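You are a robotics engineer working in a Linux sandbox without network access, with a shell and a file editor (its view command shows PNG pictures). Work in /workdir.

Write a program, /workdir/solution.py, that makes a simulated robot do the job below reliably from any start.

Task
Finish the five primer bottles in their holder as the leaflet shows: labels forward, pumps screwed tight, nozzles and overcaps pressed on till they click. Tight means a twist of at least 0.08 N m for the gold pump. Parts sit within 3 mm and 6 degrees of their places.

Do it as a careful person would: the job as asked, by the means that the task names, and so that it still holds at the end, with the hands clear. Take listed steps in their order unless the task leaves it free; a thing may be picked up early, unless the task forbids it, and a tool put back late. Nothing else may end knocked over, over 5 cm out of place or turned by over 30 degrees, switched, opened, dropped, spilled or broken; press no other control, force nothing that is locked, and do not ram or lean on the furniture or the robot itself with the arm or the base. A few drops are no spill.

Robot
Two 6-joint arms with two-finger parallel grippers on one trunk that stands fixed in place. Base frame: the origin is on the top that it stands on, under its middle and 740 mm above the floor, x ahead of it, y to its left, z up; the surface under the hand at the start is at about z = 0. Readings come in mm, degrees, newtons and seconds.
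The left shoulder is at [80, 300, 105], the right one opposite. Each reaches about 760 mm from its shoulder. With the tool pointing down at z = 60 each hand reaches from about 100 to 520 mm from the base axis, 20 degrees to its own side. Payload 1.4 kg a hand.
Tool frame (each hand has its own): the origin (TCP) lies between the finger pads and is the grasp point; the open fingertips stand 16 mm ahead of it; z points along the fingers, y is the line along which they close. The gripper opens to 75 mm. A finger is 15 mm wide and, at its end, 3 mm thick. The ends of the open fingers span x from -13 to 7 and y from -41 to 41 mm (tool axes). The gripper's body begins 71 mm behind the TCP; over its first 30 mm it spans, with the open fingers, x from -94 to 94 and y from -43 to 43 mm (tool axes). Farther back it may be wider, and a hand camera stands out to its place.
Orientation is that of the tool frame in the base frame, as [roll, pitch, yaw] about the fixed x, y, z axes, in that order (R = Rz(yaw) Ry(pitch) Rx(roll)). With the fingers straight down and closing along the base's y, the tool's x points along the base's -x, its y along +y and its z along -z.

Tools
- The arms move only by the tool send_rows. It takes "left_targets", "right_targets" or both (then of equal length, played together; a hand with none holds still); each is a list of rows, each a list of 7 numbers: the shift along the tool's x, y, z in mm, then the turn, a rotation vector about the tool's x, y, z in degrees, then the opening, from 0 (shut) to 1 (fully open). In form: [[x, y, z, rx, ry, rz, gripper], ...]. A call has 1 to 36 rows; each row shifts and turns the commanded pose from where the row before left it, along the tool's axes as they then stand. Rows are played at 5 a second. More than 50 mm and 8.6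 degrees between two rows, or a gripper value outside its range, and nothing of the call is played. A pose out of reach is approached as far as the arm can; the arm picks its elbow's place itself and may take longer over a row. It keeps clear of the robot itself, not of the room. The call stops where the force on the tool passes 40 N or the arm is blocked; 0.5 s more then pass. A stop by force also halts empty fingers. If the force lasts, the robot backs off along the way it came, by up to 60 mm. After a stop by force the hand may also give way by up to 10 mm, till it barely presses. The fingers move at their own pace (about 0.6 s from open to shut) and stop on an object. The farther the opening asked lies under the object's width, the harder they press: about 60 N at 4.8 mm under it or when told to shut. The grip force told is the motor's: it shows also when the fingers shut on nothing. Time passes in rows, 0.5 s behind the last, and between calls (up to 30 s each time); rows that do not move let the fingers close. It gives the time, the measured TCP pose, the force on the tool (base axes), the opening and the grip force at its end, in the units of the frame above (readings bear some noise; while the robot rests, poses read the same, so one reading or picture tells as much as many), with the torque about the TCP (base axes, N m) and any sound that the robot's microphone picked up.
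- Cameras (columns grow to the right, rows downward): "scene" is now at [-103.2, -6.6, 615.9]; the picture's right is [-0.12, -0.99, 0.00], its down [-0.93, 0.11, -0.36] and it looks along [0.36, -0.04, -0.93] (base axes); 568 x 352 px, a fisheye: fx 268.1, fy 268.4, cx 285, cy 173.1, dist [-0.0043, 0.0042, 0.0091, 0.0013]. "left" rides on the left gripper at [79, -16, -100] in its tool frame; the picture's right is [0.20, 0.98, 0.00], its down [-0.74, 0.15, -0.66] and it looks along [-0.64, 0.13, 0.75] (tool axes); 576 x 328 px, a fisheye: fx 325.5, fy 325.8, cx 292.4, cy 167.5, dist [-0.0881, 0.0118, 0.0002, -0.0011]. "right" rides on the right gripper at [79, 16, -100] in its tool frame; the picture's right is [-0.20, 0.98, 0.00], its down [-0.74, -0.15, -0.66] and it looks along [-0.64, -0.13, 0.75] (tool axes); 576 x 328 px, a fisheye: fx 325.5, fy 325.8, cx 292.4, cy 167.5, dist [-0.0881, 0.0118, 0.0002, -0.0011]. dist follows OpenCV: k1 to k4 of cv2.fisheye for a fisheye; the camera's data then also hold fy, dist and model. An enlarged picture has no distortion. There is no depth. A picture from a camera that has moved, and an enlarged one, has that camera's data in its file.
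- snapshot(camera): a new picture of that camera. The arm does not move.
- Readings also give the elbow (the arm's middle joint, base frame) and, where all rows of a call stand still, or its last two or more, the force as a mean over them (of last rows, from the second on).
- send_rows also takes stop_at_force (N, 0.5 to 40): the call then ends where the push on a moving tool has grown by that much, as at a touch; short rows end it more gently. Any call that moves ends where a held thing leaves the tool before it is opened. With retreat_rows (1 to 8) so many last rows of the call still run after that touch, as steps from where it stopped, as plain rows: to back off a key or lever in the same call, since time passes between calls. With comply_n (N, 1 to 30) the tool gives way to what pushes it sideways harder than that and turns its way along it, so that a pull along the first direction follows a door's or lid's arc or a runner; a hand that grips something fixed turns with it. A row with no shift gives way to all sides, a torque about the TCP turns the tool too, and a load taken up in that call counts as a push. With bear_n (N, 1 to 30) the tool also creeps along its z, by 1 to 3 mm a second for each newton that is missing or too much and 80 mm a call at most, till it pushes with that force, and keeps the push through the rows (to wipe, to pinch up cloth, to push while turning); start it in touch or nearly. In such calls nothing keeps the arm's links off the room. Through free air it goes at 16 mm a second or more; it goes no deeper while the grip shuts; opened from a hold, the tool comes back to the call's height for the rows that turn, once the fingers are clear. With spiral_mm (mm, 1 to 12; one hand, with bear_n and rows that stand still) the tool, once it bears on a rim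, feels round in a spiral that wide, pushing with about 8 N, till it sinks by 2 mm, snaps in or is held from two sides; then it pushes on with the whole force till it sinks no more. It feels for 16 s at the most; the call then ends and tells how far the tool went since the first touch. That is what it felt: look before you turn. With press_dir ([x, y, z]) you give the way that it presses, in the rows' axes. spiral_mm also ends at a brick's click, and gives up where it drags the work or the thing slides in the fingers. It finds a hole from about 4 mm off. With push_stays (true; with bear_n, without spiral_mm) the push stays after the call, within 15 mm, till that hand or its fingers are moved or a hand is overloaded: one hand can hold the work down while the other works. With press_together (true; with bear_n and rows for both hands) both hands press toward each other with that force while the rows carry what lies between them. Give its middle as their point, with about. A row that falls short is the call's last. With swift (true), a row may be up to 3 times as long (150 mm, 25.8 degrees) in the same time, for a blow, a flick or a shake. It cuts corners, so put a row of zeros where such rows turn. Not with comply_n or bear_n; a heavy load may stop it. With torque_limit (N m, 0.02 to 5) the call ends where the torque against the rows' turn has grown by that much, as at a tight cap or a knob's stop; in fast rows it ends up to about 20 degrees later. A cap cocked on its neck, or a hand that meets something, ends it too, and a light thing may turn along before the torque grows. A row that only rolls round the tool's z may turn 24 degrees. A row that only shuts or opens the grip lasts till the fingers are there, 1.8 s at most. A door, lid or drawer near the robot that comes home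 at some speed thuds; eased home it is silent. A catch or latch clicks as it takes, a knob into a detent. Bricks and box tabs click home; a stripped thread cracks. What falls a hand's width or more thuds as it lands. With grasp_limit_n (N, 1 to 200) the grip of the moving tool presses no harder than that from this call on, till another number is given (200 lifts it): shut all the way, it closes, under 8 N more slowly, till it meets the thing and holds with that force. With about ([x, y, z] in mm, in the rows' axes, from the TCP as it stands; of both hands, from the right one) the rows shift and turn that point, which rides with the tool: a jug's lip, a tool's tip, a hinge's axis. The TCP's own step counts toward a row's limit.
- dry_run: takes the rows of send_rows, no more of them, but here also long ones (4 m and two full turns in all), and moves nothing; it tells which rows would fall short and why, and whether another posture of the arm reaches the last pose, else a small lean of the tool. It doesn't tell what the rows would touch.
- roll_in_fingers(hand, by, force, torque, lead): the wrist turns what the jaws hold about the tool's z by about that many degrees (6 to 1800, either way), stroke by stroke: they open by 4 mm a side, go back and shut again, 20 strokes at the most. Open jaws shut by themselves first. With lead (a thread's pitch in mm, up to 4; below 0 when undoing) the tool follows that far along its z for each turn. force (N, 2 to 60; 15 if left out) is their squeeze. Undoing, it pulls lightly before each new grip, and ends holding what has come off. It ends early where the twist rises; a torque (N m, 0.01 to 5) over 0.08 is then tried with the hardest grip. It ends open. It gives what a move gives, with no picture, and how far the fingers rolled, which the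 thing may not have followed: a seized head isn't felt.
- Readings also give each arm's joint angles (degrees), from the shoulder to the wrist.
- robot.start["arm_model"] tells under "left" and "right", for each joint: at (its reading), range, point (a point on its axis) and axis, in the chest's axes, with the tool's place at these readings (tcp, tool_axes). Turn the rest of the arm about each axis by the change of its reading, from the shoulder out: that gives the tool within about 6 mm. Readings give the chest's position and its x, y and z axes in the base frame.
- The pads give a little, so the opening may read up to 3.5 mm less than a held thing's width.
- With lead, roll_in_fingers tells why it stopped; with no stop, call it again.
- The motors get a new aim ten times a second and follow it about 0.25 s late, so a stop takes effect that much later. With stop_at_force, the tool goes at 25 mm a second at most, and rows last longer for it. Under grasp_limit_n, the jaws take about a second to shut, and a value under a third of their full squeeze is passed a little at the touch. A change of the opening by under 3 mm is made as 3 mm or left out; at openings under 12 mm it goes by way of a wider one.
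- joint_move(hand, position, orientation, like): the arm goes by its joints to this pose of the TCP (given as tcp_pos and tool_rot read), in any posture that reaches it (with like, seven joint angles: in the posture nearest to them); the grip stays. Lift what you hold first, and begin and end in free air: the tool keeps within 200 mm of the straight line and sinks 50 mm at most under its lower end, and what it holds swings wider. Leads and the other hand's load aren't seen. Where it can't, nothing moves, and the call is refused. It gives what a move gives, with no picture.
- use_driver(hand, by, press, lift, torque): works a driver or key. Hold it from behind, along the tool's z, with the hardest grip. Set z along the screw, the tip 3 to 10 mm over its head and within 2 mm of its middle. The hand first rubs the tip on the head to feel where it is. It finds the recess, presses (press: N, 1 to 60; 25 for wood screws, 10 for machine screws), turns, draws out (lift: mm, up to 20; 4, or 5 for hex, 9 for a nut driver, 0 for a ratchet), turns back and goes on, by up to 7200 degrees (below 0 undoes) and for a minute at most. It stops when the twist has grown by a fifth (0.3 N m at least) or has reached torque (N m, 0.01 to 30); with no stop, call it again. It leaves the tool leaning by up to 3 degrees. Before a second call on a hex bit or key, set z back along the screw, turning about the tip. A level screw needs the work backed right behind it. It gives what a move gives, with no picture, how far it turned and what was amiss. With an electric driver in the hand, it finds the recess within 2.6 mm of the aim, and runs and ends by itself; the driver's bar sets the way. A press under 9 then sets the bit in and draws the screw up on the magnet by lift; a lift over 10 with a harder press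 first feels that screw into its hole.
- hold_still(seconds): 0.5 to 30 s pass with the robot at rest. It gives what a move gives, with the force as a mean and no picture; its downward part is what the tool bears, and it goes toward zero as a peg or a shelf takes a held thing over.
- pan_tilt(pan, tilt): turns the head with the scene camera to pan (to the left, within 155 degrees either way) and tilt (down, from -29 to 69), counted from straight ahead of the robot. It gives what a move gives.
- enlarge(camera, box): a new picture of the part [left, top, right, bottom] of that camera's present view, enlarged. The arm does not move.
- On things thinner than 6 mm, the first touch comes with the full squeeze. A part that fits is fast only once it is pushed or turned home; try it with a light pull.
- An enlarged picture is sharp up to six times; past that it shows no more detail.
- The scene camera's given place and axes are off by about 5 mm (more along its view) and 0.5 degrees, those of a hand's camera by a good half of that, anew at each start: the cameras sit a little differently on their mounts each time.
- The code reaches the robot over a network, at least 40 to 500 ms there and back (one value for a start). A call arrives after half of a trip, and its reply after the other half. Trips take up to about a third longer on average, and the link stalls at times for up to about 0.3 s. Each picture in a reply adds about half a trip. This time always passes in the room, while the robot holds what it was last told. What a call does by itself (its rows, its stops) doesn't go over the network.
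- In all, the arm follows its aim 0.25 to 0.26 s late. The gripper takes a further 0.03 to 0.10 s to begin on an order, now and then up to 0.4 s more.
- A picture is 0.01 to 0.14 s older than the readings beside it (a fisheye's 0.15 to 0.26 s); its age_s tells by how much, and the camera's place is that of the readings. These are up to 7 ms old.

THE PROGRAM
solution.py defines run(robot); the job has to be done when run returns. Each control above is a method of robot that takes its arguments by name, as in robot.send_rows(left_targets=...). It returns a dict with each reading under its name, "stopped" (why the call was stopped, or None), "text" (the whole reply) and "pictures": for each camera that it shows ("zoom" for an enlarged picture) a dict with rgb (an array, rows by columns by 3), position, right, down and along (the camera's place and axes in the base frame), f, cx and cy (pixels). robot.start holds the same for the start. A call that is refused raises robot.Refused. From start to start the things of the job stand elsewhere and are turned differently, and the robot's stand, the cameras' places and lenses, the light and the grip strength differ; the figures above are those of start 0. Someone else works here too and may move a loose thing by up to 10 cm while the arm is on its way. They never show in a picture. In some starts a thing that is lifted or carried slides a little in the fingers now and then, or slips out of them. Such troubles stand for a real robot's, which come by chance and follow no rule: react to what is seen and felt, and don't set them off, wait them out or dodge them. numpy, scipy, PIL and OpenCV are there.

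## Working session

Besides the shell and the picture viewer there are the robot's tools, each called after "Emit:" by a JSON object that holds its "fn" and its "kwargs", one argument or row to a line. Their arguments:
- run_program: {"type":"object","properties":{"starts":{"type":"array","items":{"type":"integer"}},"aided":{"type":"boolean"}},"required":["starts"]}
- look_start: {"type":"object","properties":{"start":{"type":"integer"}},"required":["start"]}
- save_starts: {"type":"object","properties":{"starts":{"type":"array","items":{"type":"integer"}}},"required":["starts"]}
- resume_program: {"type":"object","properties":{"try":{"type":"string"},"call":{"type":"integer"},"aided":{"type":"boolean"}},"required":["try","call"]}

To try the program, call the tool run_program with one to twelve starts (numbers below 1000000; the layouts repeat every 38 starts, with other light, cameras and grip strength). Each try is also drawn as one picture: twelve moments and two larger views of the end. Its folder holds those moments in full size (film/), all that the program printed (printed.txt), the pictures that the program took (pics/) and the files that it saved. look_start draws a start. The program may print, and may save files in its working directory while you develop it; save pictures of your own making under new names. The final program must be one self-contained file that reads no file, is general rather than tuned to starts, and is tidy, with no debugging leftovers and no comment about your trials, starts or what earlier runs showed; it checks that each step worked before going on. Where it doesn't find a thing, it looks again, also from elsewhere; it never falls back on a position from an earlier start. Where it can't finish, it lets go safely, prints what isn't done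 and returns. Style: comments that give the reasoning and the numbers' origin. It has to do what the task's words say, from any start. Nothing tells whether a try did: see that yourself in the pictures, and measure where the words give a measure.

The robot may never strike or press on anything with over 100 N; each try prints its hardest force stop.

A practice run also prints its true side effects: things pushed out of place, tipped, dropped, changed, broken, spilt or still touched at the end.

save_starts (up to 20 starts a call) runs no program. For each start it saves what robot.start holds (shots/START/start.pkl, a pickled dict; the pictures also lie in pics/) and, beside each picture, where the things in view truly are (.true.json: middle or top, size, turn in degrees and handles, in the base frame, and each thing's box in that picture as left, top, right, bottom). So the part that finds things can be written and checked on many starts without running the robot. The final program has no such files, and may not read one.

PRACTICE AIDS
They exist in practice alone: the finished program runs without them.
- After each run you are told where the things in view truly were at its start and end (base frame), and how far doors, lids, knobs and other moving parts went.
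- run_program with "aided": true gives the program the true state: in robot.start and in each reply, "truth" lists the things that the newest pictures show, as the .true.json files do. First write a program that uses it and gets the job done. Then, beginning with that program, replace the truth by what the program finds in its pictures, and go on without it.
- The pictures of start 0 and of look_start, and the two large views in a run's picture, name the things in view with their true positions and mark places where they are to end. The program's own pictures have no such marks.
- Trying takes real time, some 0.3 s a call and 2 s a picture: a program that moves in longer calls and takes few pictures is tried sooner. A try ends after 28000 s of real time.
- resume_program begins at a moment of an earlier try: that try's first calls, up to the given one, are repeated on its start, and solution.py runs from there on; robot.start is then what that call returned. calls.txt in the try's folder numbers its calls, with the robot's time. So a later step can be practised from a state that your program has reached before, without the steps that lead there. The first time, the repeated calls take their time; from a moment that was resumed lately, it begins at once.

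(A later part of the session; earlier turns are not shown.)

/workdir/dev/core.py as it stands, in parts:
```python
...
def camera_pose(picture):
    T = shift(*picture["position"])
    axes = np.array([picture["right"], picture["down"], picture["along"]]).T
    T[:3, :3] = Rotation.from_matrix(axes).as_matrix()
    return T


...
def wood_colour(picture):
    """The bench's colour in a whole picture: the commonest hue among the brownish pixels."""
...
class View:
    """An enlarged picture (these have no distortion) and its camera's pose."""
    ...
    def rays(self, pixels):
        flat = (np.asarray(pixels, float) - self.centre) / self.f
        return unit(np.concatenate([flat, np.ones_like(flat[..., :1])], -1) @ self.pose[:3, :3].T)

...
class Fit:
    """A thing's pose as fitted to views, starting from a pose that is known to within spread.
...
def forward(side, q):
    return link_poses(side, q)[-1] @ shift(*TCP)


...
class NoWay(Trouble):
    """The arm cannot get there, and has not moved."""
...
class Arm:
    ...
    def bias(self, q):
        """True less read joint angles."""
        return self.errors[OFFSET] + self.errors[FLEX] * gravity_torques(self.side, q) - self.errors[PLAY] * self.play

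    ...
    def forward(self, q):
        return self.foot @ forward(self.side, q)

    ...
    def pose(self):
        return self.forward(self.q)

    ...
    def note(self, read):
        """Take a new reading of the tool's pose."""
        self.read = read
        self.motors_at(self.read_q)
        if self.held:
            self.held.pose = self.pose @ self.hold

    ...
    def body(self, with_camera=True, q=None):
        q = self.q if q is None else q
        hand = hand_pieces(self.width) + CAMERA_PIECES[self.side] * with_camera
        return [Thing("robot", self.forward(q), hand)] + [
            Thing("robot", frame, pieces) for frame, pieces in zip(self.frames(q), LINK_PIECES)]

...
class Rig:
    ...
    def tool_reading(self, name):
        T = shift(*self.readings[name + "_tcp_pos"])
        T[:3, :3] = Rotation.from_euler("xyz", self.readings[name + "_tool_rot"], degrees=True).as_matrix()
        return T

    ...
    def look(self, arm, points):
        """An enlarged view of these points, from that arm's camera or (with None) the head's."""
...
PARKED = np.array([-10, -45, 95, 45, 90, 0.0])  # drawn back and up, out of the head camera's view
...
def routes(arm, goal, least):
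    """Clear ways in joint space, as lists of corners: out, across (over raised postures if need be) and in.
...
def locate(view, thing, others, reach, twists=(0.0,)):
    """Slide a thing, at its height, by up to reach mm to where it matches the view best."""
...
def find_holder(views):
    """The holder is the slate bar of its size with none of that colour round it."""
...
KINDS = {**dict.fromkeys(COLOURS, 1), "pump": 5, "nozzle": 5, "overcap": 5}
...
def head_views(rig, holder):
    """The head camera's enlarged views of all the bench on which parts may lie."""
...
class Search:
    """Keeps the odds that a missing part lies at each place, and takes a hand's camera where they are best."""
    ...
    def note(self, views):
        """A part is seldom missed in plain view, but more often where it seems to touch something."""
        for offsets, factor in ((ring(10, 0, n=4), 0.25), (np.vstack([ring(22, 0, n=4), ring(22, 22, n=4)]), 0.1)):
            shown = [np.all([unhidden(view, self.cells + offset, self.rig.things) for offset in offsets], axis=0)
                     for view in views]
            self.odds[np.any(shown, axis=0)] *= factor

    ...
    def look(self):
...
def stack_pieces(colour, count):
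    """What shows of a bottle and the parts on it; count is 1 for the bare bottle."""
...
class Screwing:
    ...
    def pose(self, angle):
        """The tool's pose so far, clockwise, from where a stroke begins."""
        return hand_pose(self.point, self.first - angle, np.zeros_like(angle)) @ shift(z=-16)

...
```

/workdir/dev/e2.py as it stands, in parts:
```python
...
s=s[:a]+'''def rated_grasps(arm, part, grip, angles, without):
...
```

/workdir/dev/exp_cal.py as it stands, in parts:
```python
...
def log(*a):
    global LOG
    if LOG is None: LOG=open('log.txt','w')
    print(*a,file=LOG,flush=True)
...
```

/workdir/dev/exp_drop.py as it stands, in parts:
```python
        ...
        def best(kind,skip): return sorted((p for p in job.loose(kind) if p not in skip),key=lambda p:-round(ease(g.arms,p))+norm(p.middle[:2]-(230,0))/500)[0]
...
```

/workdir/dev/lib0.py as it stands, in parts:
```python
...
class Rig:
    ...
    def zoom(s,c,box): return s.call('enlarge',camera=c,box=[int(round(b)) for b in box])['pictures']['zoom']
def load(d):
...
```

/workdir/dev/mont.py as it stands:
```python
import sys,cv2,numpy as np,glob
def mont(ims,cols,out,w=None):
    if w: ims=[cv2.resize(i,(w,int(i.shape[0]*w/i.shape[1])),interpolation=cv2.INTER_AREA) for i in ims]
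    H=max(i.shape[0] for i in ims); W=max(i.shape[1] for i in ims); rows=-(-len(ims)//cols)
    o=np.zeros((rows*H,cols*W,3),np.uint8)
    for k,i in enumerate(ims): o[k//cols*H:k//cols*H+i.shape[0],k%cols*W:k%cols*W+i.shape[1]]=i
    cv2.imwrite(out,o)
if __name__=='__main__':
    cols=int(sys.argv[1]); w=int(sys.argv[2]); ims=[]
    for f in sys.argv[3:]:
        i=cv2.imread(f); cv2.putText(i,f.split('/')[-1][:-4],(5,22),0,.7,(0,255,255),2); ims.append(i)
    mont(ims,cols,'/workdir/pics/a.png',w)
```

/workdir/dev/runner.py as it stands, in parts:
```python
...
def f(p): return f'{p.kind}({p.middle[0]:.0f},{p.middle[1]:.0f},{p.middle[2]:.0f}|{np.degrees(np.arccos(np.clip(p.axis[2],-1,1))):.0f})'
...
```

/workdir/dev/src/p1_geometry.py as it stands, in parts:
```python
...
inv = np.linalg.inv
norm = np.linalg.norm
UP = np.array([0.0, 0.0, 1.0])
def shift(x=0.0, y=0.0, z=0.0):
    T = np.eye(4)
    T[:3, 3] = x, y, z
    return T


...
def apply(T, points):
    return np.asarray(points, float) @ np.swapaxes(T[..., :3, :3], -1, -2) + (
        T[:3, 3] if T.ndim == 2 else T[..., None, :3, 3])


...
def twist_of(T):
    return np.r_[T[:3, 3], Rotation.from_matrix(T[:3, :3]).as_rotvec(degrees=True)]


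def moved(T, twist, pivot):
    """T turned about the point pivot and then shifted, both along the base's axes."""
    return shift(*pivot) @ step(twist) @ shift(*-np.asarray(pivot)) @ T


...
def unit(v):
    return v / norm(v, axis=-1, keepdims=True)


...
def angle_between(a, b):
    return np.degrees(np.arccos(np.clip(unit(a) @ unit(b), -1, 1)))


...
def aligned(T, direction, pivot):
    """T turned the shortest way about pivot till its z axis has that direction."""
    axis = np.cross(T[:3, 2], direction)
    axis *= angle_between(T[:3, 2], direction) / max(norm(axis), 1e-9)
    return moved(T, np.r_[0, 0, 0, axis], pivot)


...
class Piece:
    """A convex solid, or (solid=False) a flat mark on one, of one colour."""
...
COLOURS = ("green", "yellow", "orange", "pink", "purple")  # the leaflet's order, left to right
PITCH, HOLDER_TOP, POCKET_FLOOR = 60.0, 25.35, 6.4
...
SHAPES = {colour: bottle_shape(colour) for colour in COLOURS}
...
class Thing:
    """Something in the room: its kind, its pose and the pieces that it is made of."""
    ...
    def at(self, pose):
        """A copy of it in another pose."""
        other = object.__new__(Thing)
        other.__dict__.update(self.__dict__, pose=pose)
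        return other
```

```bash
cd /workdir/dev; R=../runs/050_start23/pics; python mont.py 3 1500 $R/826_zoom.png $R/839_zoom.png $R/858_zoom.png $R/861_zoom.png $R/864_zoom.png $R/817_zoom.png 2>&1 | tail -2; ls $R | awk -F_ '$1>=780 && $1<=900' | grep png
```

```text
                                   ^^^^^^^
AttributeError: 'NoneType' object has no attribute 'shape'
790_zoom.png
793_zoom.png
806_zoom.png
814_zoom.png
818_zoom.png
826_zoom.png
839_zoom.png
858_zoom.png
861_zoom.png
864_zoom.png
871_scene.png
872_zoom.png
873_zoom.png
875_scene.png
876_zoom.png
877_zoom.png
879_scene.png
880_zoom.png
881_zoom.png
883_scene.png
884_zoom.png
885_zoom.png
888_zoom.png
893_zoom.png
898_zoom.png
```

```bash
cd /workdir/dev; R=../runs/050_start23/pics; python mont.py 3 1500 $R/818_zoom.png $R/826_zoom.png $R/839_zoom.png $R/858_zoom.png $R/861_zoom.png $R/864_zoom.png 2>&1 | tail -2; cat $R/858_zoom.json
```

```text
{"position": [288.2, -137.1, 246.6], "right": [-0.995, 0.0975, -0.0204], "down": [0.0581, 0.7352, 0.6753], "along": [0.0808, 0.6708, -0.7372], "f": 609.3, "cx": 287.5, "cy": 393.8, "age_s": 0.232}
```

View /workdir/pics/a.png

```text
read_image /workdir/pics/a.png failed: ret.returncode=1, ret.stderr=b'convert: the picture is 4500x3000 pixels; each side may be at most 4096\n'
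```

```bash
cd /workdir/dev; R=../runs/050_start23/pics; python mont.py 3 520 $R/818_zoom.png $R/826_zoom.png $R/839_zoom.png $R/858_zoom.png $R/861_zoom.png $R/864_zoom.png 2>&1 | tail -2
```

```text
(no output)
```

View /workdir/pics/a.png

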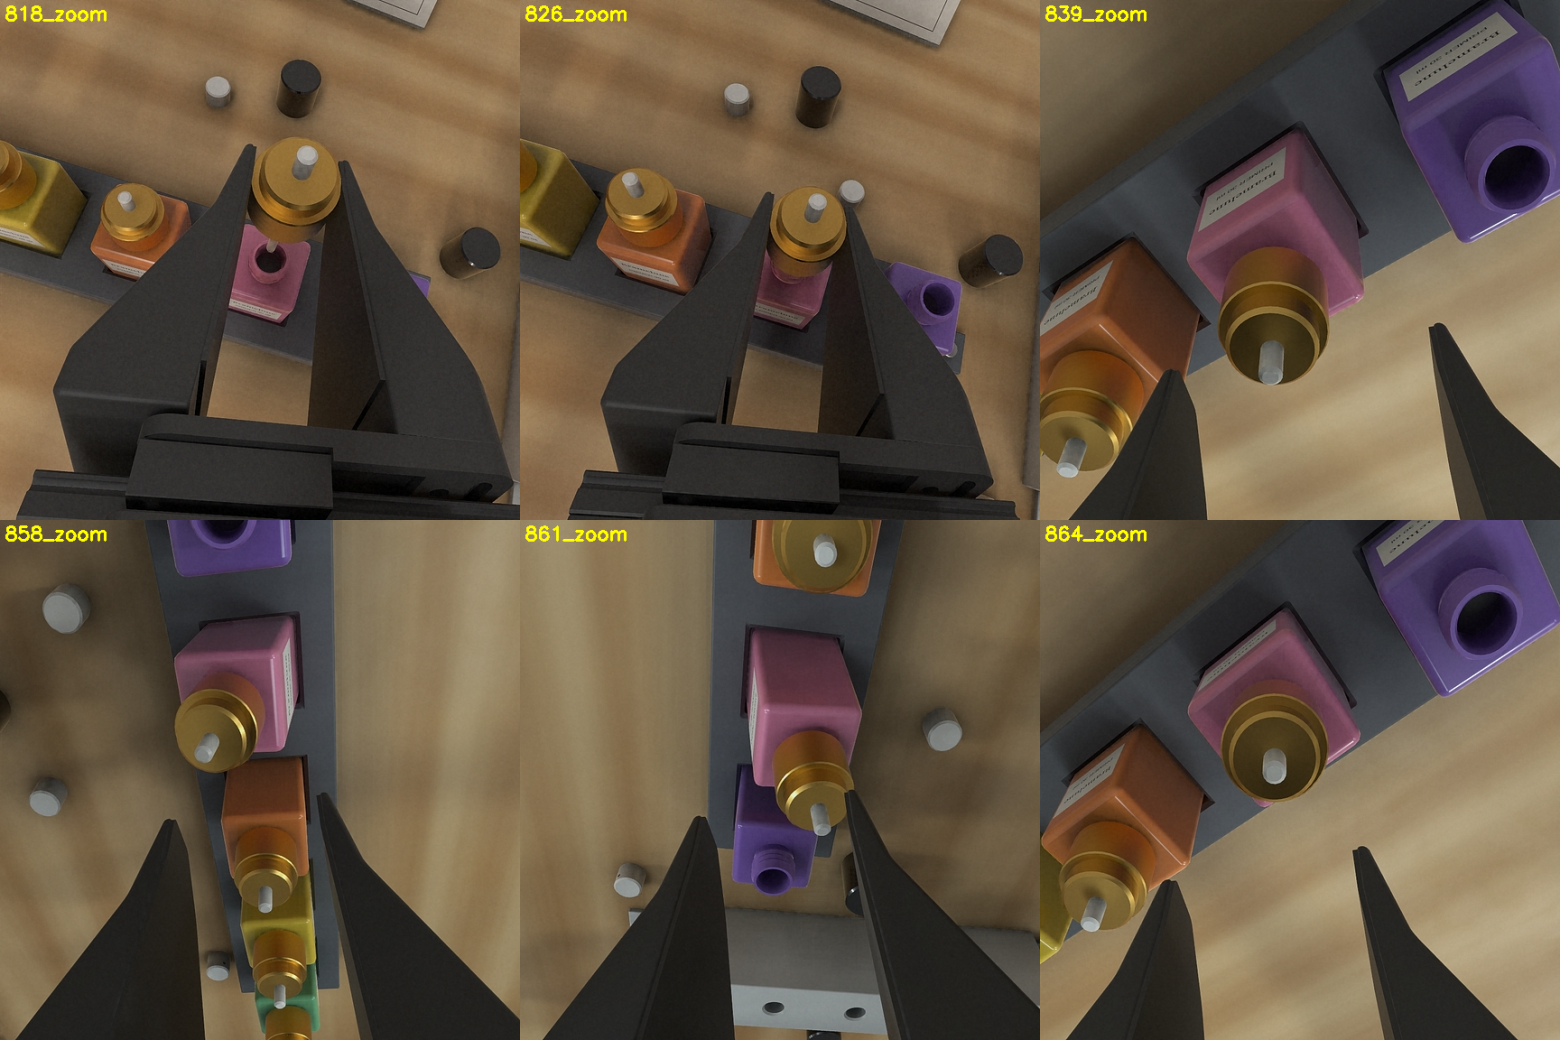

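```bash
cd /workdir/dev; sed -n 1,60p t80.py; cat > t82.py <<'E'
from runner import *
import json, cv2
d='/workdir/runs/050_start23/pics/'
def pic(n):
    j=json.load(open(d+f'{n}.json')); j['rgb']=cv2.imread(d+f'{n}.png')[...,::-1].copy(); return j
import glob
print(sorted(glob.glob(d+'000*')))
E
python t82.py; grep -n "def locate" -A22 src/p6_calibration.py; ls ../runs/050_start23; cat ../runs/050_start23/*.txt | grep -i -m3 holder
```

```text
from core import *
import json,glob,os,sys
run=sys.argv[1]; P=np.array([float(x) for x in sys.argv[2:5]]); tiles=[]; n=0; H=0
for j in sorted(glob.glob(f'/workdir/runs/{run}/pics/*zoom.json'),key=lambda j:int(os.path.basename(j).split('_')[0])):
    d=json.load(open(j)); T=camera_pose(d); l=apply(inv(T),P); k=int(os.path.basename(j).split('_')[0])
    head=T[0,3]<-50 and T[2,3]>550; n+=not head and k>1150
    if l[2]<20: continue
    px=d['f']*l[:2]/l[2]+(d['cx'],d['cy']); im=cv2.imread(j[:-4]+'png'); h,w=im.shape[:2]
    if not(0<px[0]<w and 0<px[1]<h): continue
    if head:
        H+=1
        if H>3: continue
    r=int(70*d['f']/l[2]); c=cv2.getRectSubPix(im,(2*r,2*r),tuple(map(float,px))); c=cv2.resize(c,(200,200))
    cv2.putText(c,f'{k} {"H" if head else ""} d{l[2]:.0f}',(2,14),0,.5,(0,255,255),1); tiles.append(c)
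print(len(tiles),'hand looks',n)
tiles=tiles[:24]; tiles+=[np.zeros_like(tiles[0])]*(-len(tiles)%6)
cv2.imwrite('/workdir/pics/a.png',np.vstack([np.hstack(tiles[i:i+6]) for i in range(0,len(tiles),6)]))
['/workdir/runs/050_start23/pics/000_left.json', '/workdir/runs/050_start23/pics/000_left.png', '/workdir/runs/050_start23/pics/000_right.json', '/workdir/runs/050_start23/pics/000_right.png', '/workdir/runs/050_start23/pics/000_scene.json', '/workdir/runs/050_start23/pics/000_scene.png']
11:def locate(view, thing, others, reach, twists=(0.0,)):
12-    """Slide a thing, at its height, by up to reach mm to where it matches the view best."""
13-    best_score, best_pose = -1.0, thing.pose
14-    for twist in twists:
15-        turned = thing.at(moved(thing.pose, (0, 0, 0, 0, 0, twist), thing.middle))
16-        score, pixels = best_shift(view, turned, others, reach * view.scale(thing.middle))
17-        if score > best_score:
18-            middle = view.on_level(view.project(thing.middle) + pixels, thing.middle[2])
19-            best_score, best_pose = score, shift(*middle - thing.middle) @ turned.pose
20-    return best_pose
21-
22-
23-class Sighting:
24-    """One view of a mark; it tells how the mark would seem to lie there if given values were true."""
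25-
26-    def __init__(self, rig, arm, view, columns):
27-        self.arm, self.columns, self.believed = arm, columns, view.pose
28-        if arm is None:
29-            self.given = view.pose @ inv(rig.head_error)
30-        else:
31-            self.read_q, self.play = arm.read_q, arm.play
32-            self.torques = gravity_torques(arm.side, self.read_q)
33-        self.pose = self.pivot = self.whiten = None
calls.txt
film
film.png
pics
printed.txt
solution.py
```

```bash
cd /workdir/dev; ls ../shots | tr '\n' ' '; cat > t82.py <<'E'
from runner import *
import json, cv2, glob
d='/workdir/runs/050_start23/pics/'
def pic(n):
    j=json.load(open(d+f'{n}.json')); j['rgb']=cv2.imread(d+f'{n}.png')[...,::-1].copy(); return j
wood={k:wood_colour(pic('000_'+k)) for k in('left','right','scene')}
n=sorted(glob.glob(d+'*zoom.json'),key=lambda j:int(os.path.basename(j).split('_')[0]))[0]
p=pic(os.path.basename(n)[:-5]); v=View(p,camera_pose(p),wood['scene']); h=find_holder([v]); h.pose=Fit([v],h,[],(10,10,.01,.01,.01,3),reach=8).pose; print(h.pose[:3,3])
floor=lambda k:h.pose@shift(0,PITCH*(2-k),POCKET_FLOOR)
pieces=list(SHAPES['holder'])
for k,c in((0,2),(1,2),(2,2),(4,1)):
    for q in stack_pieces(COLOURS[k],c): pieces.append(Piece(q.corners+(0,PITCH*(2-k),POCKET_FLOOR),q.colour,q.solid,q.round,q.traced))
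row=Thing('row',h.pose,pieces); pink=Thing('stack',floor(3),stack_pieces('pink',1)[:3])
out=[]
for n in sys.argv[1:]:
    p=pic(n+'_zoom'); v=View(p,camera_pose(p),wood['right']); best=None; rng=np.random.default_rng(0)
    for i in range(40):
        st=moved(row.pose,np.r_[rng.normal(0,3,3),rng.normal(0,2.5,3)],v.eye); r=row.at(st); r.pose=locate(v,r,[pink],25)
        f_=Fit([v],r,[pink],(15,15,15,4,4,4),reach=12,pivot=floor(3)[:3,3]); f_=Fit([v],r.at(f_.pose),[pink],(15,15,15,4,4,4),reach=6,pivot=floor(3)[:3,3])
        if best is None or f_.score>best.score: best=f_
    v.pose=row.pose@inv(best.pose)@v.pose; b2=None
    for i in range(40):
        st=moved(pink.pose,np.r_[0,0,rng.uniform(0,10),rng.normal(0,5,2),0],floor(3)[:3,3]+10*UP)
        f_=Fit([v],pink.at(st),[row],(3,3,8,6,6,4),reach=12); f_=Fit([v],pink.at(f_.pose),[row],(3,3,8,6,6,4),reach=6)
        if b2 is None or f_.score>b2.score: b2=f_
    print(n,'row',round(best.score,2),'pink',round(b2.score,2),twist_of(inv(pink.pose)@b2.pose).round(1))
    pickle.dump((p,v.pose,wood['right'],h.pose,b2.pose),open(f'cock_{n}.pkl','wb'))
E
python t82.py 839 858 861 864
```

```text
0 1 10 11 12 13 14 15 16 17 18 19 2 3 4 5 6 7 8 9 [289.6  -8.   -0. ]
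839 row 0.7 pink 0.79 [ 0.4  0.2 -0.   0.7  0.3 -0.5]
858 row 0.76 pink 0.72 [-0.8  1.1  6.5  5.9  6.3 -0.3]
861 row 0.77 pink 0.75 [-0.8  1.9  8.4  6.1  6.1  0.2]
864 row 0.78 pink 0.74 [ 1.6  0.2  6.   5.6  3.8 -0.3]
```

```bash
cd /workdir/dev; grep -n "class Logged" -A32 harness.py exp_cal.py | head -70; grep -n "def load_run" -A10 *.py | head -20; grep -n "def checkpoint" -A8 *.py; grep -n "stroke" ../runs/049_start2/log.txt | head -8; ls ../runs/049_start2 | head -50 | tr '\n' ' '
```

```text
harness.py:3:class Logged:
harness.py-4-    def __init__(s, robot):
harness.py-5-        s.robot=robot; s.start=robot.start; s.Refused=robot.Refused; s.log=[]; s.n=0; s.truth={}; s.tag=None
harness.py-6-    def __getattr__(s, name):
harness.py-7-        f=getattr(s.robot,name)
harness.py-8-        def call(**k):
harness.py-9-            try: r=f(**k)
harness.py-10-            except s.Refused as e:
harness.py-11-                s.log.append(dict(n=s.n,name=name,args=k,refused=str(e),reply={},pics={})); raise
harness.py-12-            s.n+=1; s.last=r
harness.py-13-            s.log.append(dict(n=s.n,name=name,args=k,reply={a:b for a,b in r.items() if a!='pictures'},pics={c:{a:b for a,b in p.items() if a!='rgb'} for c,p in r['pictures'].items()}))
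harness.py-14-            return r
harness.py-15-        return call
harness.py-16-    def save(s, **extra):
harness.py-17-        pickle.dump(s.log,open('log.pkl','wb')); pickle.dump(s.start,open('start.pkl','wb'))
harness.py-18-        if extra: pickle.dump(extra,open('extra.pkl','wb'))
harness.py-19-def load_run(d):
harness.py-20-    files=[f for f in sorted(glob.glob(d+'/pics/*.png'),key=lambda f:(int(f.split('/')[-1].split('_')[0]),f)) if '/000_' not in f]
harness.py-21-    log=pickle.load(open(d+'/log.pkl','rb')); k=0
harness.py-22-    for e in log:
harness.py-23-        for c,p in e['pics'].items():
harness.py-24-            p['file']=files[k]; k+=1
harness.py-25-    return log
harness.py-26-def rgb(p): return dict(p,rgb=cv2.imread(p['file'])[:,:,::-1].copy())
harness.py-27-def checkpoint(obj,rig,path):
harness.py-28-    r=rig.robot; rig.robot=None
harness.py-29-    try: pickle.dump(obj,open(path,'wb'))
harness.py-30-    finally: rig.robot=r
harness.py-31-def record_views(rig,robot):
harness.py-32-    """Keep every look (without its pixels) for offline study."""
harness.py-33-    import core
harness.py-34-    robot.views=[]; old=core.Rig.look
harness.py-35-    def look(self,arm,points,*a,**k):
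harness.py:19:def load_run(d):
harness.py-20-    files=[f for f in sorted(glob.glob(d+'/pics/*.png'),key=lambda f:(int(f.split('/')[-1].split('_')[0]),f)) if '/000_' not in f]
harness.py-21-    log=pickle.load(open(d+'/log.pkl','rb')); k=0
harness.py-22-    for e in log:
harness.py-23-        for c,p in e['pics'].items():
harness.py-24-            p['file']=files[k]; k+=1
harness.py-25-    return log
harness.py-26-def rgb(p): return dict(p,rgb=cv2.imread(p['file'])[:,:,::-1].copy())
harness.py-27-def checkpoint(obj,rig,path):
harness.py-28-    r=rig.robot; rig.robot=None
harness.py-29-    try: pickle.dump(obj,open(path,'wb'))
harness.py:27:def checkpoint(obj,rig,path):
harness.py-28-    r=rig.robot; rig.robot=None
harness.py-29-    try: pickle.dump(obj,open(path,'wb'))
harness.py-30-    finally: rig.robot=r
harness.py-31-def record_views(rig,robot):
harness.py-32-    """Keep every look (without its pixels) for offline study."""
harness.py-33-    import core
harness.py-34-    robot.views=[]; old=core.Rig.look
harness.py-35-    def look(self,arm,points,*a,**k):
103:  [324] stroke 189.32335802572453 None
104:  [328] stroke 189.28448836694818 None
105:  [332] stroke 189.3846709381147 None
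106:  [336] stroke 165.29680233578804 stopped in row 25 (right hand): the torque grew by the amount asked; the commanded pose is now the measured one
108:  [342] stroke 15.706199676486676 stopped in row 5 (right hand): the torque grew by the amount asked; the commanded pose is now the measured one
134:  [409] stroke 189.44477417080947 None
136:  [415] stroke 189.34758653797087 None
138:  [420] stroke 189.30628738325254 None
calls.txt cases.pkl ck1022.pkl ck1062.pkl ck1101.pkl ck1140.pkl ck1173.pkl ck145.pkl ck173.pkl ck202.pkl ck236.pkl ck269.pkl ck345.pkl ck365.pkl ck434.pkl ck460.pkl ck535.pkl ck561.pkl ck632.pkl ck656.pkl ck724.pkl ck759.pkl ck776.pkl ck79.pkl ck879.pkl ck908.pkl ck943.pkl ck965.pkl ck990.pkl dbg extra.pkl film film.png log.pkl log.txt pics printed.txt solution.py start.pkl 
```

```bash
cd /workdir/dev; cat src/p8_grasps.py
```

```text
# ======================================================================================
# Choosing how to take a part and where to put it
# ======================================================================================

class Grip:
    """One way of holding a kind of part."""

    def __init__(self, width, height, depth, squeeze, aside=0.0, play=11.0, sweep=0.0):
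        self.width = width      # across the place where it is held
        self.height = height    # of that place over the part's lower end
        self.depth = depth      # of that place along the tool's z; the fingertips end at 16
        self.aside = aside      # of that place along the tool's x; the pads end at 6.5
        self.sweep = sweep      # how far along the tool's y it lies at first; one finger sweeps it to the middle
        self.squeeze = squeeze  # the pads' friction is about 0.7, so they pass on 1.4 times this
        self.opening = width + play + 2 * abs(sweep)


# A part is fitted with its first grip. The others are for moving one that is hemmed in: a bottle low down,
# a pump by its body, tube or stem, and a nozzle by its rim (also to turn it over) or with the pads' edge.
GRIPS = {colour: [Grip(34.0, 47.0, 5.0, 30.0), Grip(34.0, 20.0, 8.0, 30.0)] for colour in COLOURS}
GRIPS["pump"] = [Grip(25.0, 61.0, 8.5, 30.0), Grip(9.2, 43.0, 11.0, 20.0), Grip(3.6, 24.0, 12.0, 20.0, play=8.5),
                 Grip(3.6, 5.0, 12.0, 20.0, play=8.5), Grip(5.0, 82.5, 12.0, 20.0, aside=3.0, play=7.5)]
GRIPS["nozzle"] = [Grip(15.9, 8.0, 10.0, 42.0), Grip(15.9, 4.5, 11.5, 25.0), Grip(15.9, 9.0, 11.5, 25.0, aside=3.0)]
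GRIPS["overcap"] = [Grip(25.4, 19.0, 8.0, 20.0)]
# Right at an arm's foot only one finger of the wide open hand gets past a part; low down, so that it does not tip.
for sign in (1, -1):
    for colour in COLOURS:
        GRIPS[colour].append(Grip(34.0, 16.0, 6.0, 20.0, sweep=15.0 * sign))
    GRIPS["pump"].append(Grip(25.0, 61.0, 8.5, 20.0, sweep=19.0 * sign))
    GRIPS["nozzle"].append(Grip(15.9, 8.5, 10.5, 25.0, aside=2.0, sweep=24.0 * sign))
    GRIPS["overcap"].append(Grip(25.4, 16.0, 6.0, 20.0, sweep=19.0 * sign))
# How far each part goes straight down from where it first meets what takes it.
STROKES = {**dict.fromkeys(COLOURS, HOLDER_TOP - POCKET_FLOOR), "pump": 59.6, "nozzle": 6.3, "overcap": 24.2}
EASY, FAIR = 8.0, 4.5  # scores (see rate) that leave room for errors of some millimetres, and of about one
HOVER = 52.0  # so far back along the fingers, their tips are clear of any part and the camera has it in view

# With that arm and grip, take part so that it has the pose hold in the tool's frame, and bring it to
# goal: its seat at pocket or, if that is None, another place on the bench.
Move = collections.namedtuple("Move", "score arm part grip hold goal pocket")


def stands(part):
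    return abs(part.axis[2]) > 0.8


def drawn_back(T, distance):
    return T @ shift(z=-distance)


def lifted(arm, T):
    """30 mm higher; next to the arm's foot also outward, or the hand would come up against the upper arm."""
    out = (T[..., :3, 3] - arm_base(arm.side)) * (1, 1, 0)
    reach = norm(out, axis=-1, keepdims=True)
    T = raised(T, 30)
    T[..., :3, 3] += out / reach * np.interp(reach, (110, 160), (20, 0))
    return T


def hand_gaps(arm, poses, opening, thing):
    balls = hand_balls(arm.side, opening)
    return gaps(apply(poses, balls[:, :3]), balls[:, 3], [thing])


def rate(arm, stations, opening, without=(), carried=()):
    """How good each way of the tool is; stations holds a stack of poses for each stage of these ways.

    The score is about the least room on the way, in mm or in degrees of a joint, and 12 at the
    most. Below 0 the way won't do.
    """
    q = arm.inverse(np.array(stations))
    room = arm.room(q).min(0)
    gap = np.where(room > 2, FAR, -99.0)
    for stage in q:
        alive = gap > -3
        if alive.any():
            gap[alive] = np.minimum(gap[alive], clearance(arm, stage[alive], opening, carried, without))
    return np.minimum(np.minimum(gap - 1.5, room + 2), 9.0) + np.minimum(gap, 15) / 8 + np.minimum(room, 20) / 18 - 0.2


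def rate_grasps(arm, part, grip, poses, without=()):
    """The hand comes along its fingers, and lifts; a sweep needs room for the shutting fingers, too."""
    stations = [poses, drawn_back(poses, 20), drawn_back(poses, HOVER), lifted(arm, poses)]
    scores = [rate(arm, stations, grip.opening, [part, *without])]
    if grip.sweep:
        scores += [rate(arm, [poses], opening, [part, *without]) for opening in np.arange(grip.width, grip.opening, 12)]
    return np.min(scores, axis=0)


def rated_grasps(arm, part, grip, angles, without):
    """Of the grasps with these angles (round the part's axis, and from it), those that fit: (score, hold, angles)."""
    poses = part.pose @ hand_pose((0, 0, grip.height), *angles.T) @ shift(-grip.aside, -grip.sweep, -grip.depth)
    slant = np.degrees(np.arccos(np.clip(-poses[:, 2, 2], -1, 1)))
    bank = np.degrees(np.arcsin(np.clip(abs(poses[:, 2, 1]), 0, 1)))
    # Where the fingertips would come too near to what the part rests on, slide them up between the pads.
    tips = [(x, y * (grip.opening / 2 + 2.5), 16) for x in (FINGER_FRONT, FINGER[1, 1]) for y in (1, -1)]
    ground = part.corners()[:, 2].min()
    lack = np.maximum((2.2 if ground < 4 else ground + 3.2) - apply(poses, tips)[..., 2].min(-1), 0)
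    upward = UP - poses[:, :3, 1] * poses[:, 2:3, 1]
    poses[:, :3, 3] += upward * (lack / np.maximum(upward[:, 2], 0.1))[:, None]
    chosen = np.flatnonzero((slant < 54) & (bank < (3 if grip.sweep else 44)) & (lack < 3.6))
    chosen = chosen[arm.room(arm.inverse(poses[chosen])) > 2]
    if not len(chosen):
        return []
    fits = hand_gaps(arm, poses[chosen] @ shift(y=grip.sweep), grip.width, part) > -1.2
    for distance in (0, 12, 24, 38):
        fits &= hand_gaps(arm, drawn_back(poses[chosen], distance), grip.opening, part) > 2.5
    chosen = chosen[fits]
    awkward = 0.015 * slant + 0.03 * bank + 0.8 * (grip is not GRIPS[part.kind][0]) + 0.15 * abs(grip.sweep)
    scores = rate_grasps(arm, part, grip, poses[chosen], without) * (1 - awkward[chosen] / 12)
    return sorted(zip(scores, inv(poses[chosen]) @ part.pose, angles[chosen]), key=lambda each: -each[0])


def grasps(arm, part, grip, without=()):
    """The arm's possible grasps of the part, as lists of (score, hold) in which the part leans alike in the fingers."""
    square = part.kind in COLOURS
    spins = np.arange(0, 360, 90) if square else heading(part.pose[2, :3]) + np.arange(0, 360, 12)
    found = rated_grasps(arm, part, grip, np.array(list(itertools.product(spins, np.arange(-180, 180, 7.5)))), without)
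    if found and -4 < found[0][0] < FAIR:  # in a tight place a few degrees matter
        steps = list(itertools.product((0,) if square else (-4, -2, 0, 2, 4, 6), (-2.5, 0, 2.5)))
        found[:8] = rated_grasps(arm, part, grip, np.vstack([angles + steps for *_, angles in found[:8]]), without)
    groups = collections.defaultdict(list)
    for score, hold, (spin, lean) in sorted(found, key=lambda each: -each[0]):
        if score > 0:
            groups[lean, spin % 180 * square].append((score, hold))
    return list(groups.values())


def ease(arms, part, without=()):
    """The score of the part's best grasp."""
    return max((group[0][0] for arm in arms for grip in GRIPS[part.kind]
                for group in grasps(arm, part, grip, without)), default=0.0)


def jointly(*scores):
    """A move is as good as its worst stage; the others only tell equals apart."""
    return 0.9 * min(scores) + 0.1 * np.mean(scores)


def seatings(arm, part, hold, seat, base, without=(), least_gap=0.5):
    """The poses that are as good as seat for the part, and the score of bringing it there, held so."""
    goals = seat @ turn("z", np.arange(0, 360, 180 if part.kind in COLOURS else 10))
    poses, stroke, grip = goals @ inv(hold), STROKES[part.kind], GRIPS[part.kind][0]
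    stations = [raised(poses, height) for height in (0, stroke / 2 + 5, stroke + 14)]
    scores = rate(arm, stations, grip.opening, [part, *without] + [base] * (base.kind == "stack"))
    if part.kind != "pump":  # from right above the part hides its seat, and from the side that is out of the picture
        scores *= np.interp(angle_between((inv(hold) @ arm.mount)[:3, 3], UP), (7, 22, 78, 95), (0.7, 1, 1, 0.35))
    return goals, np.where(hand_gaps(arm, poses, grip.width, base) > least_gap, scores, -99)


def direct_moves(arms, part, seat, base, pocket, known, without=()):
    """All moves that bring the part to its seat in one go; known keeps what has been worked out already."""
    moves, grip = [], GRIPS[part.kind][0]
    for arm in arms:
        if (arm, part) not in known:
            known[arm, part] = grasps(arm, part, grip, without)
        for group in known[arm, part]:
            hold = group[0][1]
            key = (arm, pocket, *np.round(hold[:3, 2], 2), round(abs(hold[1, 0])) * (part.kind in COLOURS))
            if key not in known:
                known[key] = seatings(arm, part, hold, seat, base, without)[1].max()
            moves += [Move(jointly(score, known[key]), arm, part, grip, hold, seat, pocket)
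                      for score, hold in group if known[key] > 0]
    return moves


def free_spots(rig):
    """A few roomy places on the bench that both arms reach."""
    cells = np.array([(x, y, 12.0) for x in range(150, 451, 15) for y in range(-300, 301, 15)])
    room = np.min([thing.distance(cells) * (0.6 if thing.kind == "holder" else 1) for thing in rig.things], axis=0)
    worth, spots = np.minimum(room, 65) - 0.07 * norm(cells[:, :2] - (230, 0), axis=1), []
    while len(spots) < 7:
        spots.append(cells[worth.argmax()])
        worth[norm(cells - spots[-1], axis=1) < 55] = -np.inf
    return np.array(spots)


def rests(arm, part, grip, hold, spots):
    """Poses in which the arm can put the part, held so, down at one of these spots: (score, pose)."""
    upright = np.degrees(np.arctan2(-hold[0, 2], -hold[2, 2]))  # the hand's lean at which it stands
    points, yaws, found = apply(hold, part.skin), np.tile(np.arange(0, 360, 20), len(spots)), []
    tipping = np.degrees(np.arctan2(part.pieces[0].half[0], part.local_middle[2]))
    for tilt in (90, -90) if part.kind == "pump" else (0, 90, -90):
        wanted = (upright + tilt + 180) % 360 - 180
        # Near the bench the hand cannot lean far; a part that is let go past its tipping point topples the rest.
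        spare = min((90 - tipping if tilt else tipping) - 12, 30)
        for lean in {np.clip(wanted, -most, most) for most in (35, 54) if abs(wanted) < most + spare}:
            poses = hand_pose(np.zeros(3), yaws, np.full(len(yaws), lean))
            poses[:, :2, 3] = np.repeat(spots, 18, axis=0)[:, :2] - apply(poses @ hold, [part.local_middle])[:, 0, :2]
            poses[:, 2, 3] = -apply(poses[0], points)[:, 2].min()
            scores = rate(arm, [poses, raised(poses, 35)], grip.opening, [part], points)
            scores *= (1 - 0.012 * abs(wanted - lean)) * (0.5 if tilt and part.kind != "pump" else 1)
            found += [(scores[k], poses[k] @ hold) for k in np.flatnonzero(scores > 0)]
    return found


def relay_moves(arms, part):
    """The best moves that put the part down at a free spot, from where it may be easier to take."""
    moves, spots = [], free_spots(arms[0].rig)
    for arm in arms:
        options = [(group, grip) for grip in GRIPS[part.kind] for group in grasps(arm, part, grip)]
        for group, grip in sorted(options, key=lambda option: -option[0][0][0])[:14 if part.kind == "pump" else 30]:
            for placing, pose in rests(arm, part, grip, group[0][1], spots):
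                tool = pose @ inv(group[0][1])
                moves += [Move(jointly(score, placing), arm, part, grip, hold, tool @ hold, None)
                          for score, hold in group[:5]]
    return moves


def righting(arms, part, lying, known):
    """The score of the best move that would stand the part up if it lay so; known keeps what has been worked out."""
    best, grip = 0.0, GRIPS[part.kind][0]
    for arm in arms:
        for score, hold in (group[0] for group in grasps(arm, lying, grip, [part])):
            key = (arm, "up", *np.round(hold[:3, 2], 2))
            if key not in known:
                placings = rests(arm, part, grip, hold, free_spots(arm.rig))
                known[key] = max((placing for placing, pose in placings if pose[2, 2] > 0.8), default=0.0)
            best = max(best, min(score, known[key]))
    return best


def come_to_rest(part, pose):
    """The part as it will stand or lie once it is let go in that pose."""
    axis = pose[:3, 2] * ((0, 0, 1) if abs(pose[2, 2]) > 0.7 else (1, 1, 0))
    resting = part.at(aligned(pose, axis, apply(pose, part.local_middle)))
    return resting.at(raised(resting.pose, -resting.corners()[:, 2].min()))
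```

```bash
cd /workdir/dev; cat > t83.py <<'E'
from runner import *
import glob
rows=[]
for d in sorted(glob.glob('/workdir/runs/04[5-9]_start*')):
    try:
        lg=pickle.load(open(d+'/log.pkl','rb')); cks=sorted(glob.glob(d+'/ck*.pkl'),key=lambda f:int(f.split('ck')[-1][:-4])); job=pickle.load(open(cks[-1],'rb'))
    except Exception as e: print(d,e); continue
    g=job.rig; prev=None
    def pose(r,name):
        g.readings=r; arm=[a for a in g.arms if a.name==name][0]; arm.read=g.tool_reading(name); arm.play=np.zeros(6); return arm.pose@shift(z=16)
    for e in lg:
        if 'left_tcp_pos' not in e['reply']: continue
        if 'torque_limit' in e['args']:
            name=[k for k in e['args'] if k.endswith('_targets')][0][:-8]
            a,b=pose(prev,name),pose(e['reply'],name)
            rows.append((*(b[:3,3]-a[:3,3]),angle_between(b[:3,2],-UP),bool(e['reply']['stopped']),len(e['args'][name+'_targets']),e['reply'][name+'_ft_force'][2]))
        prev=e['reply']
R=np.array(rows,float); print(len(R))
for st in (0,1):
    r=R[R[:,4]==st]; print('stopped' if st else 'free',len(r)); P=[0,5,25,50,75,95,100]
    print(' lateral',np.percentile(norm(r[:,:2],axis=1),P).round(1)); print(' z',np.percentile(r[:,2],P).round(1)); print(' tilt',np.percentile(r[:,3],P).round(1)); print(' fz',np.percentile(r[:,6],P).round(1))
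E
python t83.py
```

```text
/workdir/runs/047_start0 [Errno 2] No such file or directory: '/workdir/runs/047_start0/log.pkl'
/workdir/runs/047_start1 [Errno 2] No such file or directory: '/workdir/runs/047_start1/log.pkl'
270
free 161
 lateral [0.1 0.4 1.1 1.5 2.2 3.3 5. ]
 z [-2.2 -2.  -1.8 -1.6 -1.4 -1.2 -0.8]
 tilt [0.  0.1 0.2 0.3 0.4 0.7 0.8]
 fz [-1.2  0.   1.3  2.1  3.   4.1  6. ]
stopped 109
 lateral [0.1 0.3 0.8 1.3 1.9 3.  4.5]
 z [-2.3 -1.9 -1.4 -0.9 -0.1  0.1  0.2]
 tilt [0.  0.1 0.3 0.4 0.5 0.8 1.6]
 fz [-1.6 -0.9 -0.1  0.5  0.9  1.4  1.8]
```

```bash
cd /workdir/dev; cat src/p3_kinematics.py | sed -n 60,148p; cat t81.py
```

```text
    T[..., :3, 3] = point
    return T


def gravity_torques(side, q):
    """The links' weight on each joint, in N m; rough masses do, as the flex is fitted anyway."""
    frames = link_poses(side, q)
    masses = ((1, (0, 0, 132), 1.4), (2, (-30, 0, 122), 1.0), (3, (0, 0, 37), 0.45),
              (4, (0, 0, 0), 0.35), (5, (9, 0, 71), 0.7))
    axes = ((2, -side), (1, 1), (1, 1), (1, 1), (0, -side), (2, -side))
    torques = np.zeros(6)
    for link, centre, mass in masses:
        for joint, (axis, sign) in enumerate(axes[:link + 1]):
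            x, y, _ = apply(frames[link], centre) - frames[joint][:3, 3]
            torques[joint] += sign * 9.81e-3 * mass * (frames[joint][:2, axis] @ (-y, x))
    return torques


# A finger as measured with the hands' cameras: z, its back edge's x, and how far its inner
# and its outer face lie from the opening's edge.
FINGER = np.array([(16, -6.6, 0, 2.2), (15.2, -7.6, 0, 3.0), (-10.8, -28.4, 0.73, 7.55),
                   (-38, -53.6, 2.6, 18.4), (-60, -95, 3, 27)])
FINGER_FRONT = 6.55


def finger_pieces(opening, spare=0.0):
    """Both fingers in the tool's frame, tips first, with so much to spare all round."""
    pieces = []
    for rows, sign in itertools.product((FINGER[:3], FINGER[2:4], FINGER[3:]), (1, -1)):
        corners = [(x, sign * (opening / 2 + y), z + spare) for z, back, inner, outer in rows for x, y in (
            (FINGER_FRONT + spare, inner - spare), (FINGER_FRONT + spare, outer + spare),
            (back - spare, inner - spare), (back - spare, inner + 1 + spare))]
        pieces.append(Piece(corners, "robot" if spare else "dark", traced=len(pieces) < 4))
    return pieces


def hand_pieces(opening):
    """The hand in the tool's frame, for telling what it hides."""
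    half = max(48, opening / 2 + 32)
    return finger_pieces(opening, 0.5) + [box((-97, 8), (-half, half), (-102, -61), "robot"),
                                          box((-78, -10), (-34, 34), (-200, -100), "robot")]


CAMERA_PIECES = {side: [box((-10, 90), (-25, 25), (-132, -104), "robot"),
                        box((68, 108), (-18 * side - 20, -18 * side + 20), (-131, -91), "robot")]
                 for side in (1, -1)}
LINK_PIECES = ([lathe([(52, 0), (52, 150)], "robot", x=10)],
               [box((-48, 48), (-42, 42), (-30, 310), "robot")],
               [Piece([(x + dx, y, z) for x, z in ((-20, -30), (-60, 60), (-60, 280))
                       for dx in (-42, 42) for y in (-45, 45)], "robot")],
               [box((-42, 42), (-45, 45), (-35, 110), "robot"), box((-94, -42), (-33, 33), (36, 108), "robot")])


@functools.lru_cache(maxsize=64)
def hand_balls(side, opening):
    """The hand in the tool's frame as balls (x, y, z, radius), for keeping it clear of things."""
    balls = []
    for z in (14.5, 11, 6, 0, -6, -13, -21, -30, -40, -52):
        back, thick = (np.interp(-z, -FINGER[:, 0], FINGER[:, k]) for k in (1, 3))
        for x in np.linspace(back + thick / 2, FINGER_FRONT - thick / 2, 5):
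            balls += [(x, sign * (opening + thick) / 2, z, thick / 2) for sign in (1, -1)]
    balls += [(-84, sign * (opening / 2 + 12), -57, 11) for sign in (1, -1)]  # the heels, as felt on the bench
    half = max(48, opening / 2 + 32) - 16
    balls += [(x, y, -81, 21) for x in np.linspace(-80, -8, 5) for y in np.linspace(-half, half, 6)]
    balls += [(-44, 0, z, 34) for z in (-110, -135, -160)]
    balls += [(x, -side * x / 5, -118, 14) for x in (0, 20, 40, 60)] + [(88, -18 * side, -111, 22)]
    return np.array(balls)


LINK_BALLS = {1: np.array([(0, 0, z, 45) for z in np.linspace(110, 264, 5)]),
              2: np.array([(-60, 0, z, 42) for z in np.linspace(50, 245, 6)]),
              3: np.array([(0, 0, 37, 42), (0, 0, 74, 45), (-45, 0, 68, 40), (-72, 0, 68, 40)])}

# What the controller keeps the left hand out of, fitted to the answers of dry_run to within 5 mm, as
# capsules (ends, radius): foot and head pole in the base frame, then the shoulder and the upper arm in theirs.
KEEP_OUT = ([((62, 227, 44), (62, 373, 44), 31), ((22, 7, 17), (-175, -13, 587), 15), ((-3, 2, 76), (17, -5, 28), 29)],
            [((17, 0, 102), (-5, 5, 124), 43)], [((-14, 15, 20), (16, 4, 267), 41)])


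def controller_gap(q):
    """The room that the controller sees round a hand at these readings; to it the fingers are always wide open."""
    frames, balls = link_poses(1, q), hand_balls(1, FULL_OPENING)
    tool, radii, least = frames[-1] @ shift(*TCP), balls[:, 3] + 9 * (balls[:, 2] > -60), np.inf
    for frame, capsules in zip((np.eye(4), *frames), KEEP_OUT):
        for start, end, radius in capsules:
            way, points = np.subtract(end, start), apply(inv(frame) @ tool, balls[:, :3]) - start
            nearest = np.clip(points @ way / (way @ way), 0, 1)[..., None] * way
            least = np.minimum(least, (norm(points - nearest, axis=-1) - radii).min(-1) - radius)
    return least
from runner import *
import json,glob,sys
from PIL import Image
d='/workdir/runs/049_start53/'
job=pickle.load(open(d+sorted([x for x in os.listdir(d) if x.startswith('ck')],key=lambda x:int(x[2:-4]))[-1],'rb')); g=job.rig
def pic(run,n,c='zoom'):
    p=json.load(open(f'/workdir/runs/{run}/pics/{n:03d}_{c}.json')); p['rgb']=np.array(Image.open(f'/workdir/runs/{run}/pics/{n:03d}_{c}.png').convert('RGB')); return p
wood=wood_colour(pic('050_start20',0,'scene'))
parts=[b for a in g.arms for b in a.body(q=PARKED+a.bias(PARKED))]
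known=[t for t in g.things if t.kind not in KINDS]
p=pic('050_start20',110); v=View(p,camera_pose(p),wood,parts); P=np.array([[475,-644,15.]])
print('px',v.project(P),v.size,'unhidden',unhidden(v,P,known),[ (t.kind,pc.middle,h) for t,pc,h in first_hits(v.eye,unit(P-v.eye),known+parts) if np.isfinite(h).any()])
print([ (px,unexplained(v,'overcap',px,known,False)) for px in patches(v,'overcap') if norm(px-v.project(P)[0])<30])
print([f(x)+'%.2f'%x.quality for x in find_parts([v],{'overcap':5},known)])
im=cv2.cvtColor(p['rgb'],cv2.COLOR_RGB2BGR).copy()
for t in parts+known:
    for pc in t.pieces:
        c=v.in_front(apply(t.pose,pc.corners))
        if len(c)>2 and t.kind in('robot','other'): cv2.polylines(im,[cv2.convexHull(v.project(c).astype(np.int32))],True,(0,255,0),1)
cv2.imwrite('/workdir/pics/a.png',im)
E=[]
for j in sorted(glob.glob('/workdir/runs/050_start20/pics/*zoom.json'),key=lambda j:int(os.path.basename(j).split('_')[0])):
    q=json.load(open(j)); T=camera_pose(q); k=int(os.path.basename(j).split('_')[0])
    if not(T[0,3]<-50 and T[2,3]>550) and (110<k<200 or 1150<k<1400):
        w=View(pic('050_start20',k),T,wood); c=w.on_level(w.size/2,10); E.append(f'{k}:{c[0]:.0f},{c[1]:.0f}')
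print(' '.join(E))
```

```bash
cd /workdir/dev; cat > t84.py <<'E'
from runner import *
import sys
d=f'/workdir/runs/{sys.argv[1]}/'
cks=sorted([x for x in os.listdir(d) if x.startswith('ck')],key=lambda x:int(x[2:-4]))
job=pickle.load(open(d+cks[int(sys.argv[2])],'rb')); g=job.rig; g.things=[t for t in g.things if t.kind not in KINDS]
def setq(a,q): a.read=forward(a.side,q-a.bias(q))
for a in g.arms: setq(a,PARKED+a.bias(PARKED))
def fake(arm,points):
    pose=arm.pose@arm.mount if arm else g.head; eye=pose[:3,3]; rays=unit(points-eye); mid=unit(rays.mean(0)); T=aligned(pose,mid,eye)
    l=apply(inv(T),points); half=abs(l[:,:2]/l[:,2:]).max()
    parts=[p for e in g.arms for p in e.body(with_camera=e is not arm)]
    return View(dict(rgb=np.zeros((64,64,3),np.uint8),f=32/half,cx=32,cy=32),T,np.ones(3),parts)
g.look=fake; g.turn_head=lambda *a:None
def trav(arm,q,**k):
    if next(routes(arm,q,12),None) is None: raise NoWay('')
    setq(arm,q)
core.travel=trav
views=head_views(g,job.holder); s=Search(g,job.holder); s.note(views); print('holder',job.holder.pose[:2,3])
first=np.where(s.odds<1,0,99); t0=time.time()
for k in range(1,33):
    vs=s.look(); s.note(vs); first[(s.odds<1)&(first==99)]=k
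print(time.time()-t0)
xs,ys=np.unique(s.cells[:,0]),np.unique(s.cells[:,1]); M={tuple(c[:2]):v for c,v in zip(s.cells,first)}
for x in xs[::-1]: print(f'{x:4.0f}',''.join(' ' if (x,y) not in M else '.' if M[x,y]==0 else '#' if M[x,y]==99 else '0123456789abcdefghijklmnopqrstuvwxyz'[M[x,y]] for y in ys[::-1]))
print(ys[-1],ys[0])
E
python t84.py 049_start53 -1; python t84.py 049_start2 0
```

```text
holder [ 302.6 -199.4]
3.122868061065674
 700 #.........#######.#                     #######.......
 680 #..........######.#                     ###.##........
 660 #...........####..#                     ###.#.........
 640 .............###..#                     ##............
 620 ..............##..#                     ##........#..#
 600 ..............#...#                     #s.......#####
 580 ..................#                     #.......######
 560 ..................#                     #.......######
 540 ..................#                     ..s#...#######
 520 .........................................l###.ss######
 500 ........................................l l#s.55######
 480 ........................................   5s.555555##
 460 ........................................   55555555###
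 440 ........................................   55555555###
 420 ........................................   d5.55555...
 400 .......................a...a..22..2.....   dd.........
 380 #.....................aaa.aaa.22.222.f..   55.........
 360 ###...................aaa.aa.g2222222fd.   55........#
 340 ###............6.....a#############  2..   88.......99
 320 ##.............66....#                 .   88.......49
 300 ##............66e...                   .   88......444
 280 #.............66.....#               #..   88.....4444
 260 ........................................   8.....44444
 240 ........................................   ......44449
 220 ......................................... ......444444
 200 ###............................................1444114
 180 ####...............................###wwu......1144111
 160 ####..............................###uuuu.....111b#111
 140 #####.............................uuuuuuu7...b111b1114
 120 ##    #..........................# #uuuu777..b11111111
 100           ...................           7777b311111111
  80           ...................           77333311111111
  60           ........c#c........           77333311111111
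  40           ......c     .......           77333311111111
  20           ....ccc     #....##           77333331111111
   0 #####.......###c#     #...####....#######73333333333##
380.5619185199638 -679.4380814800362
holder [300.7 -54. ]
2.7621710300445557
 700 ......#########.##                      #####.........
 680 ........#######.##                      ####..........
 660 .........######..#                      #..#..........
 640 ...........####..#                      #.............
 620 ............###..#                      #.............
 600 ..............#..#                      #.............
 580 ..................                      ..............
 560 ..................                      ..............
 540 ..................                      ..............
 520 .........................................eee..........
 500 ........................................e ee..........
 480 ........................................   e..........
 460 ........................................   e..........
 440 ........................................   e..........
 420 ........................................   e..........
 400 ........................................   2..........
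 380 ........................................   2..........
 360 ........................................   2..........
 340 .....................7###############4..   2.........#
 320 ...............#.....#               #..   2..........
 300 ...............#....                   .   2..........
 280 .....................#               #..   2..........
 260 ......................###############...   2..........
 240 ........................................   ...........
 220 ......................................... ............
 200 ...........................................6..........
 180 .....999###...............................66666j......
 160 ....999#####..............................6666jjj.....
 140 ...999######.............................##6jj1111...#
 120 ..9999#####  ...........................    #j11111.11
 100 .##99##          ....................          111111#
  80 #######          ....................          111111#
  60 #######          ........###.........          1111111
  40 #######          .......#    ........          1111111
  20 #######          ......#      .......          1111111
   0 ############....####.###      #.........#######1111111
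526.0219030123105 -533.9780969876895
```

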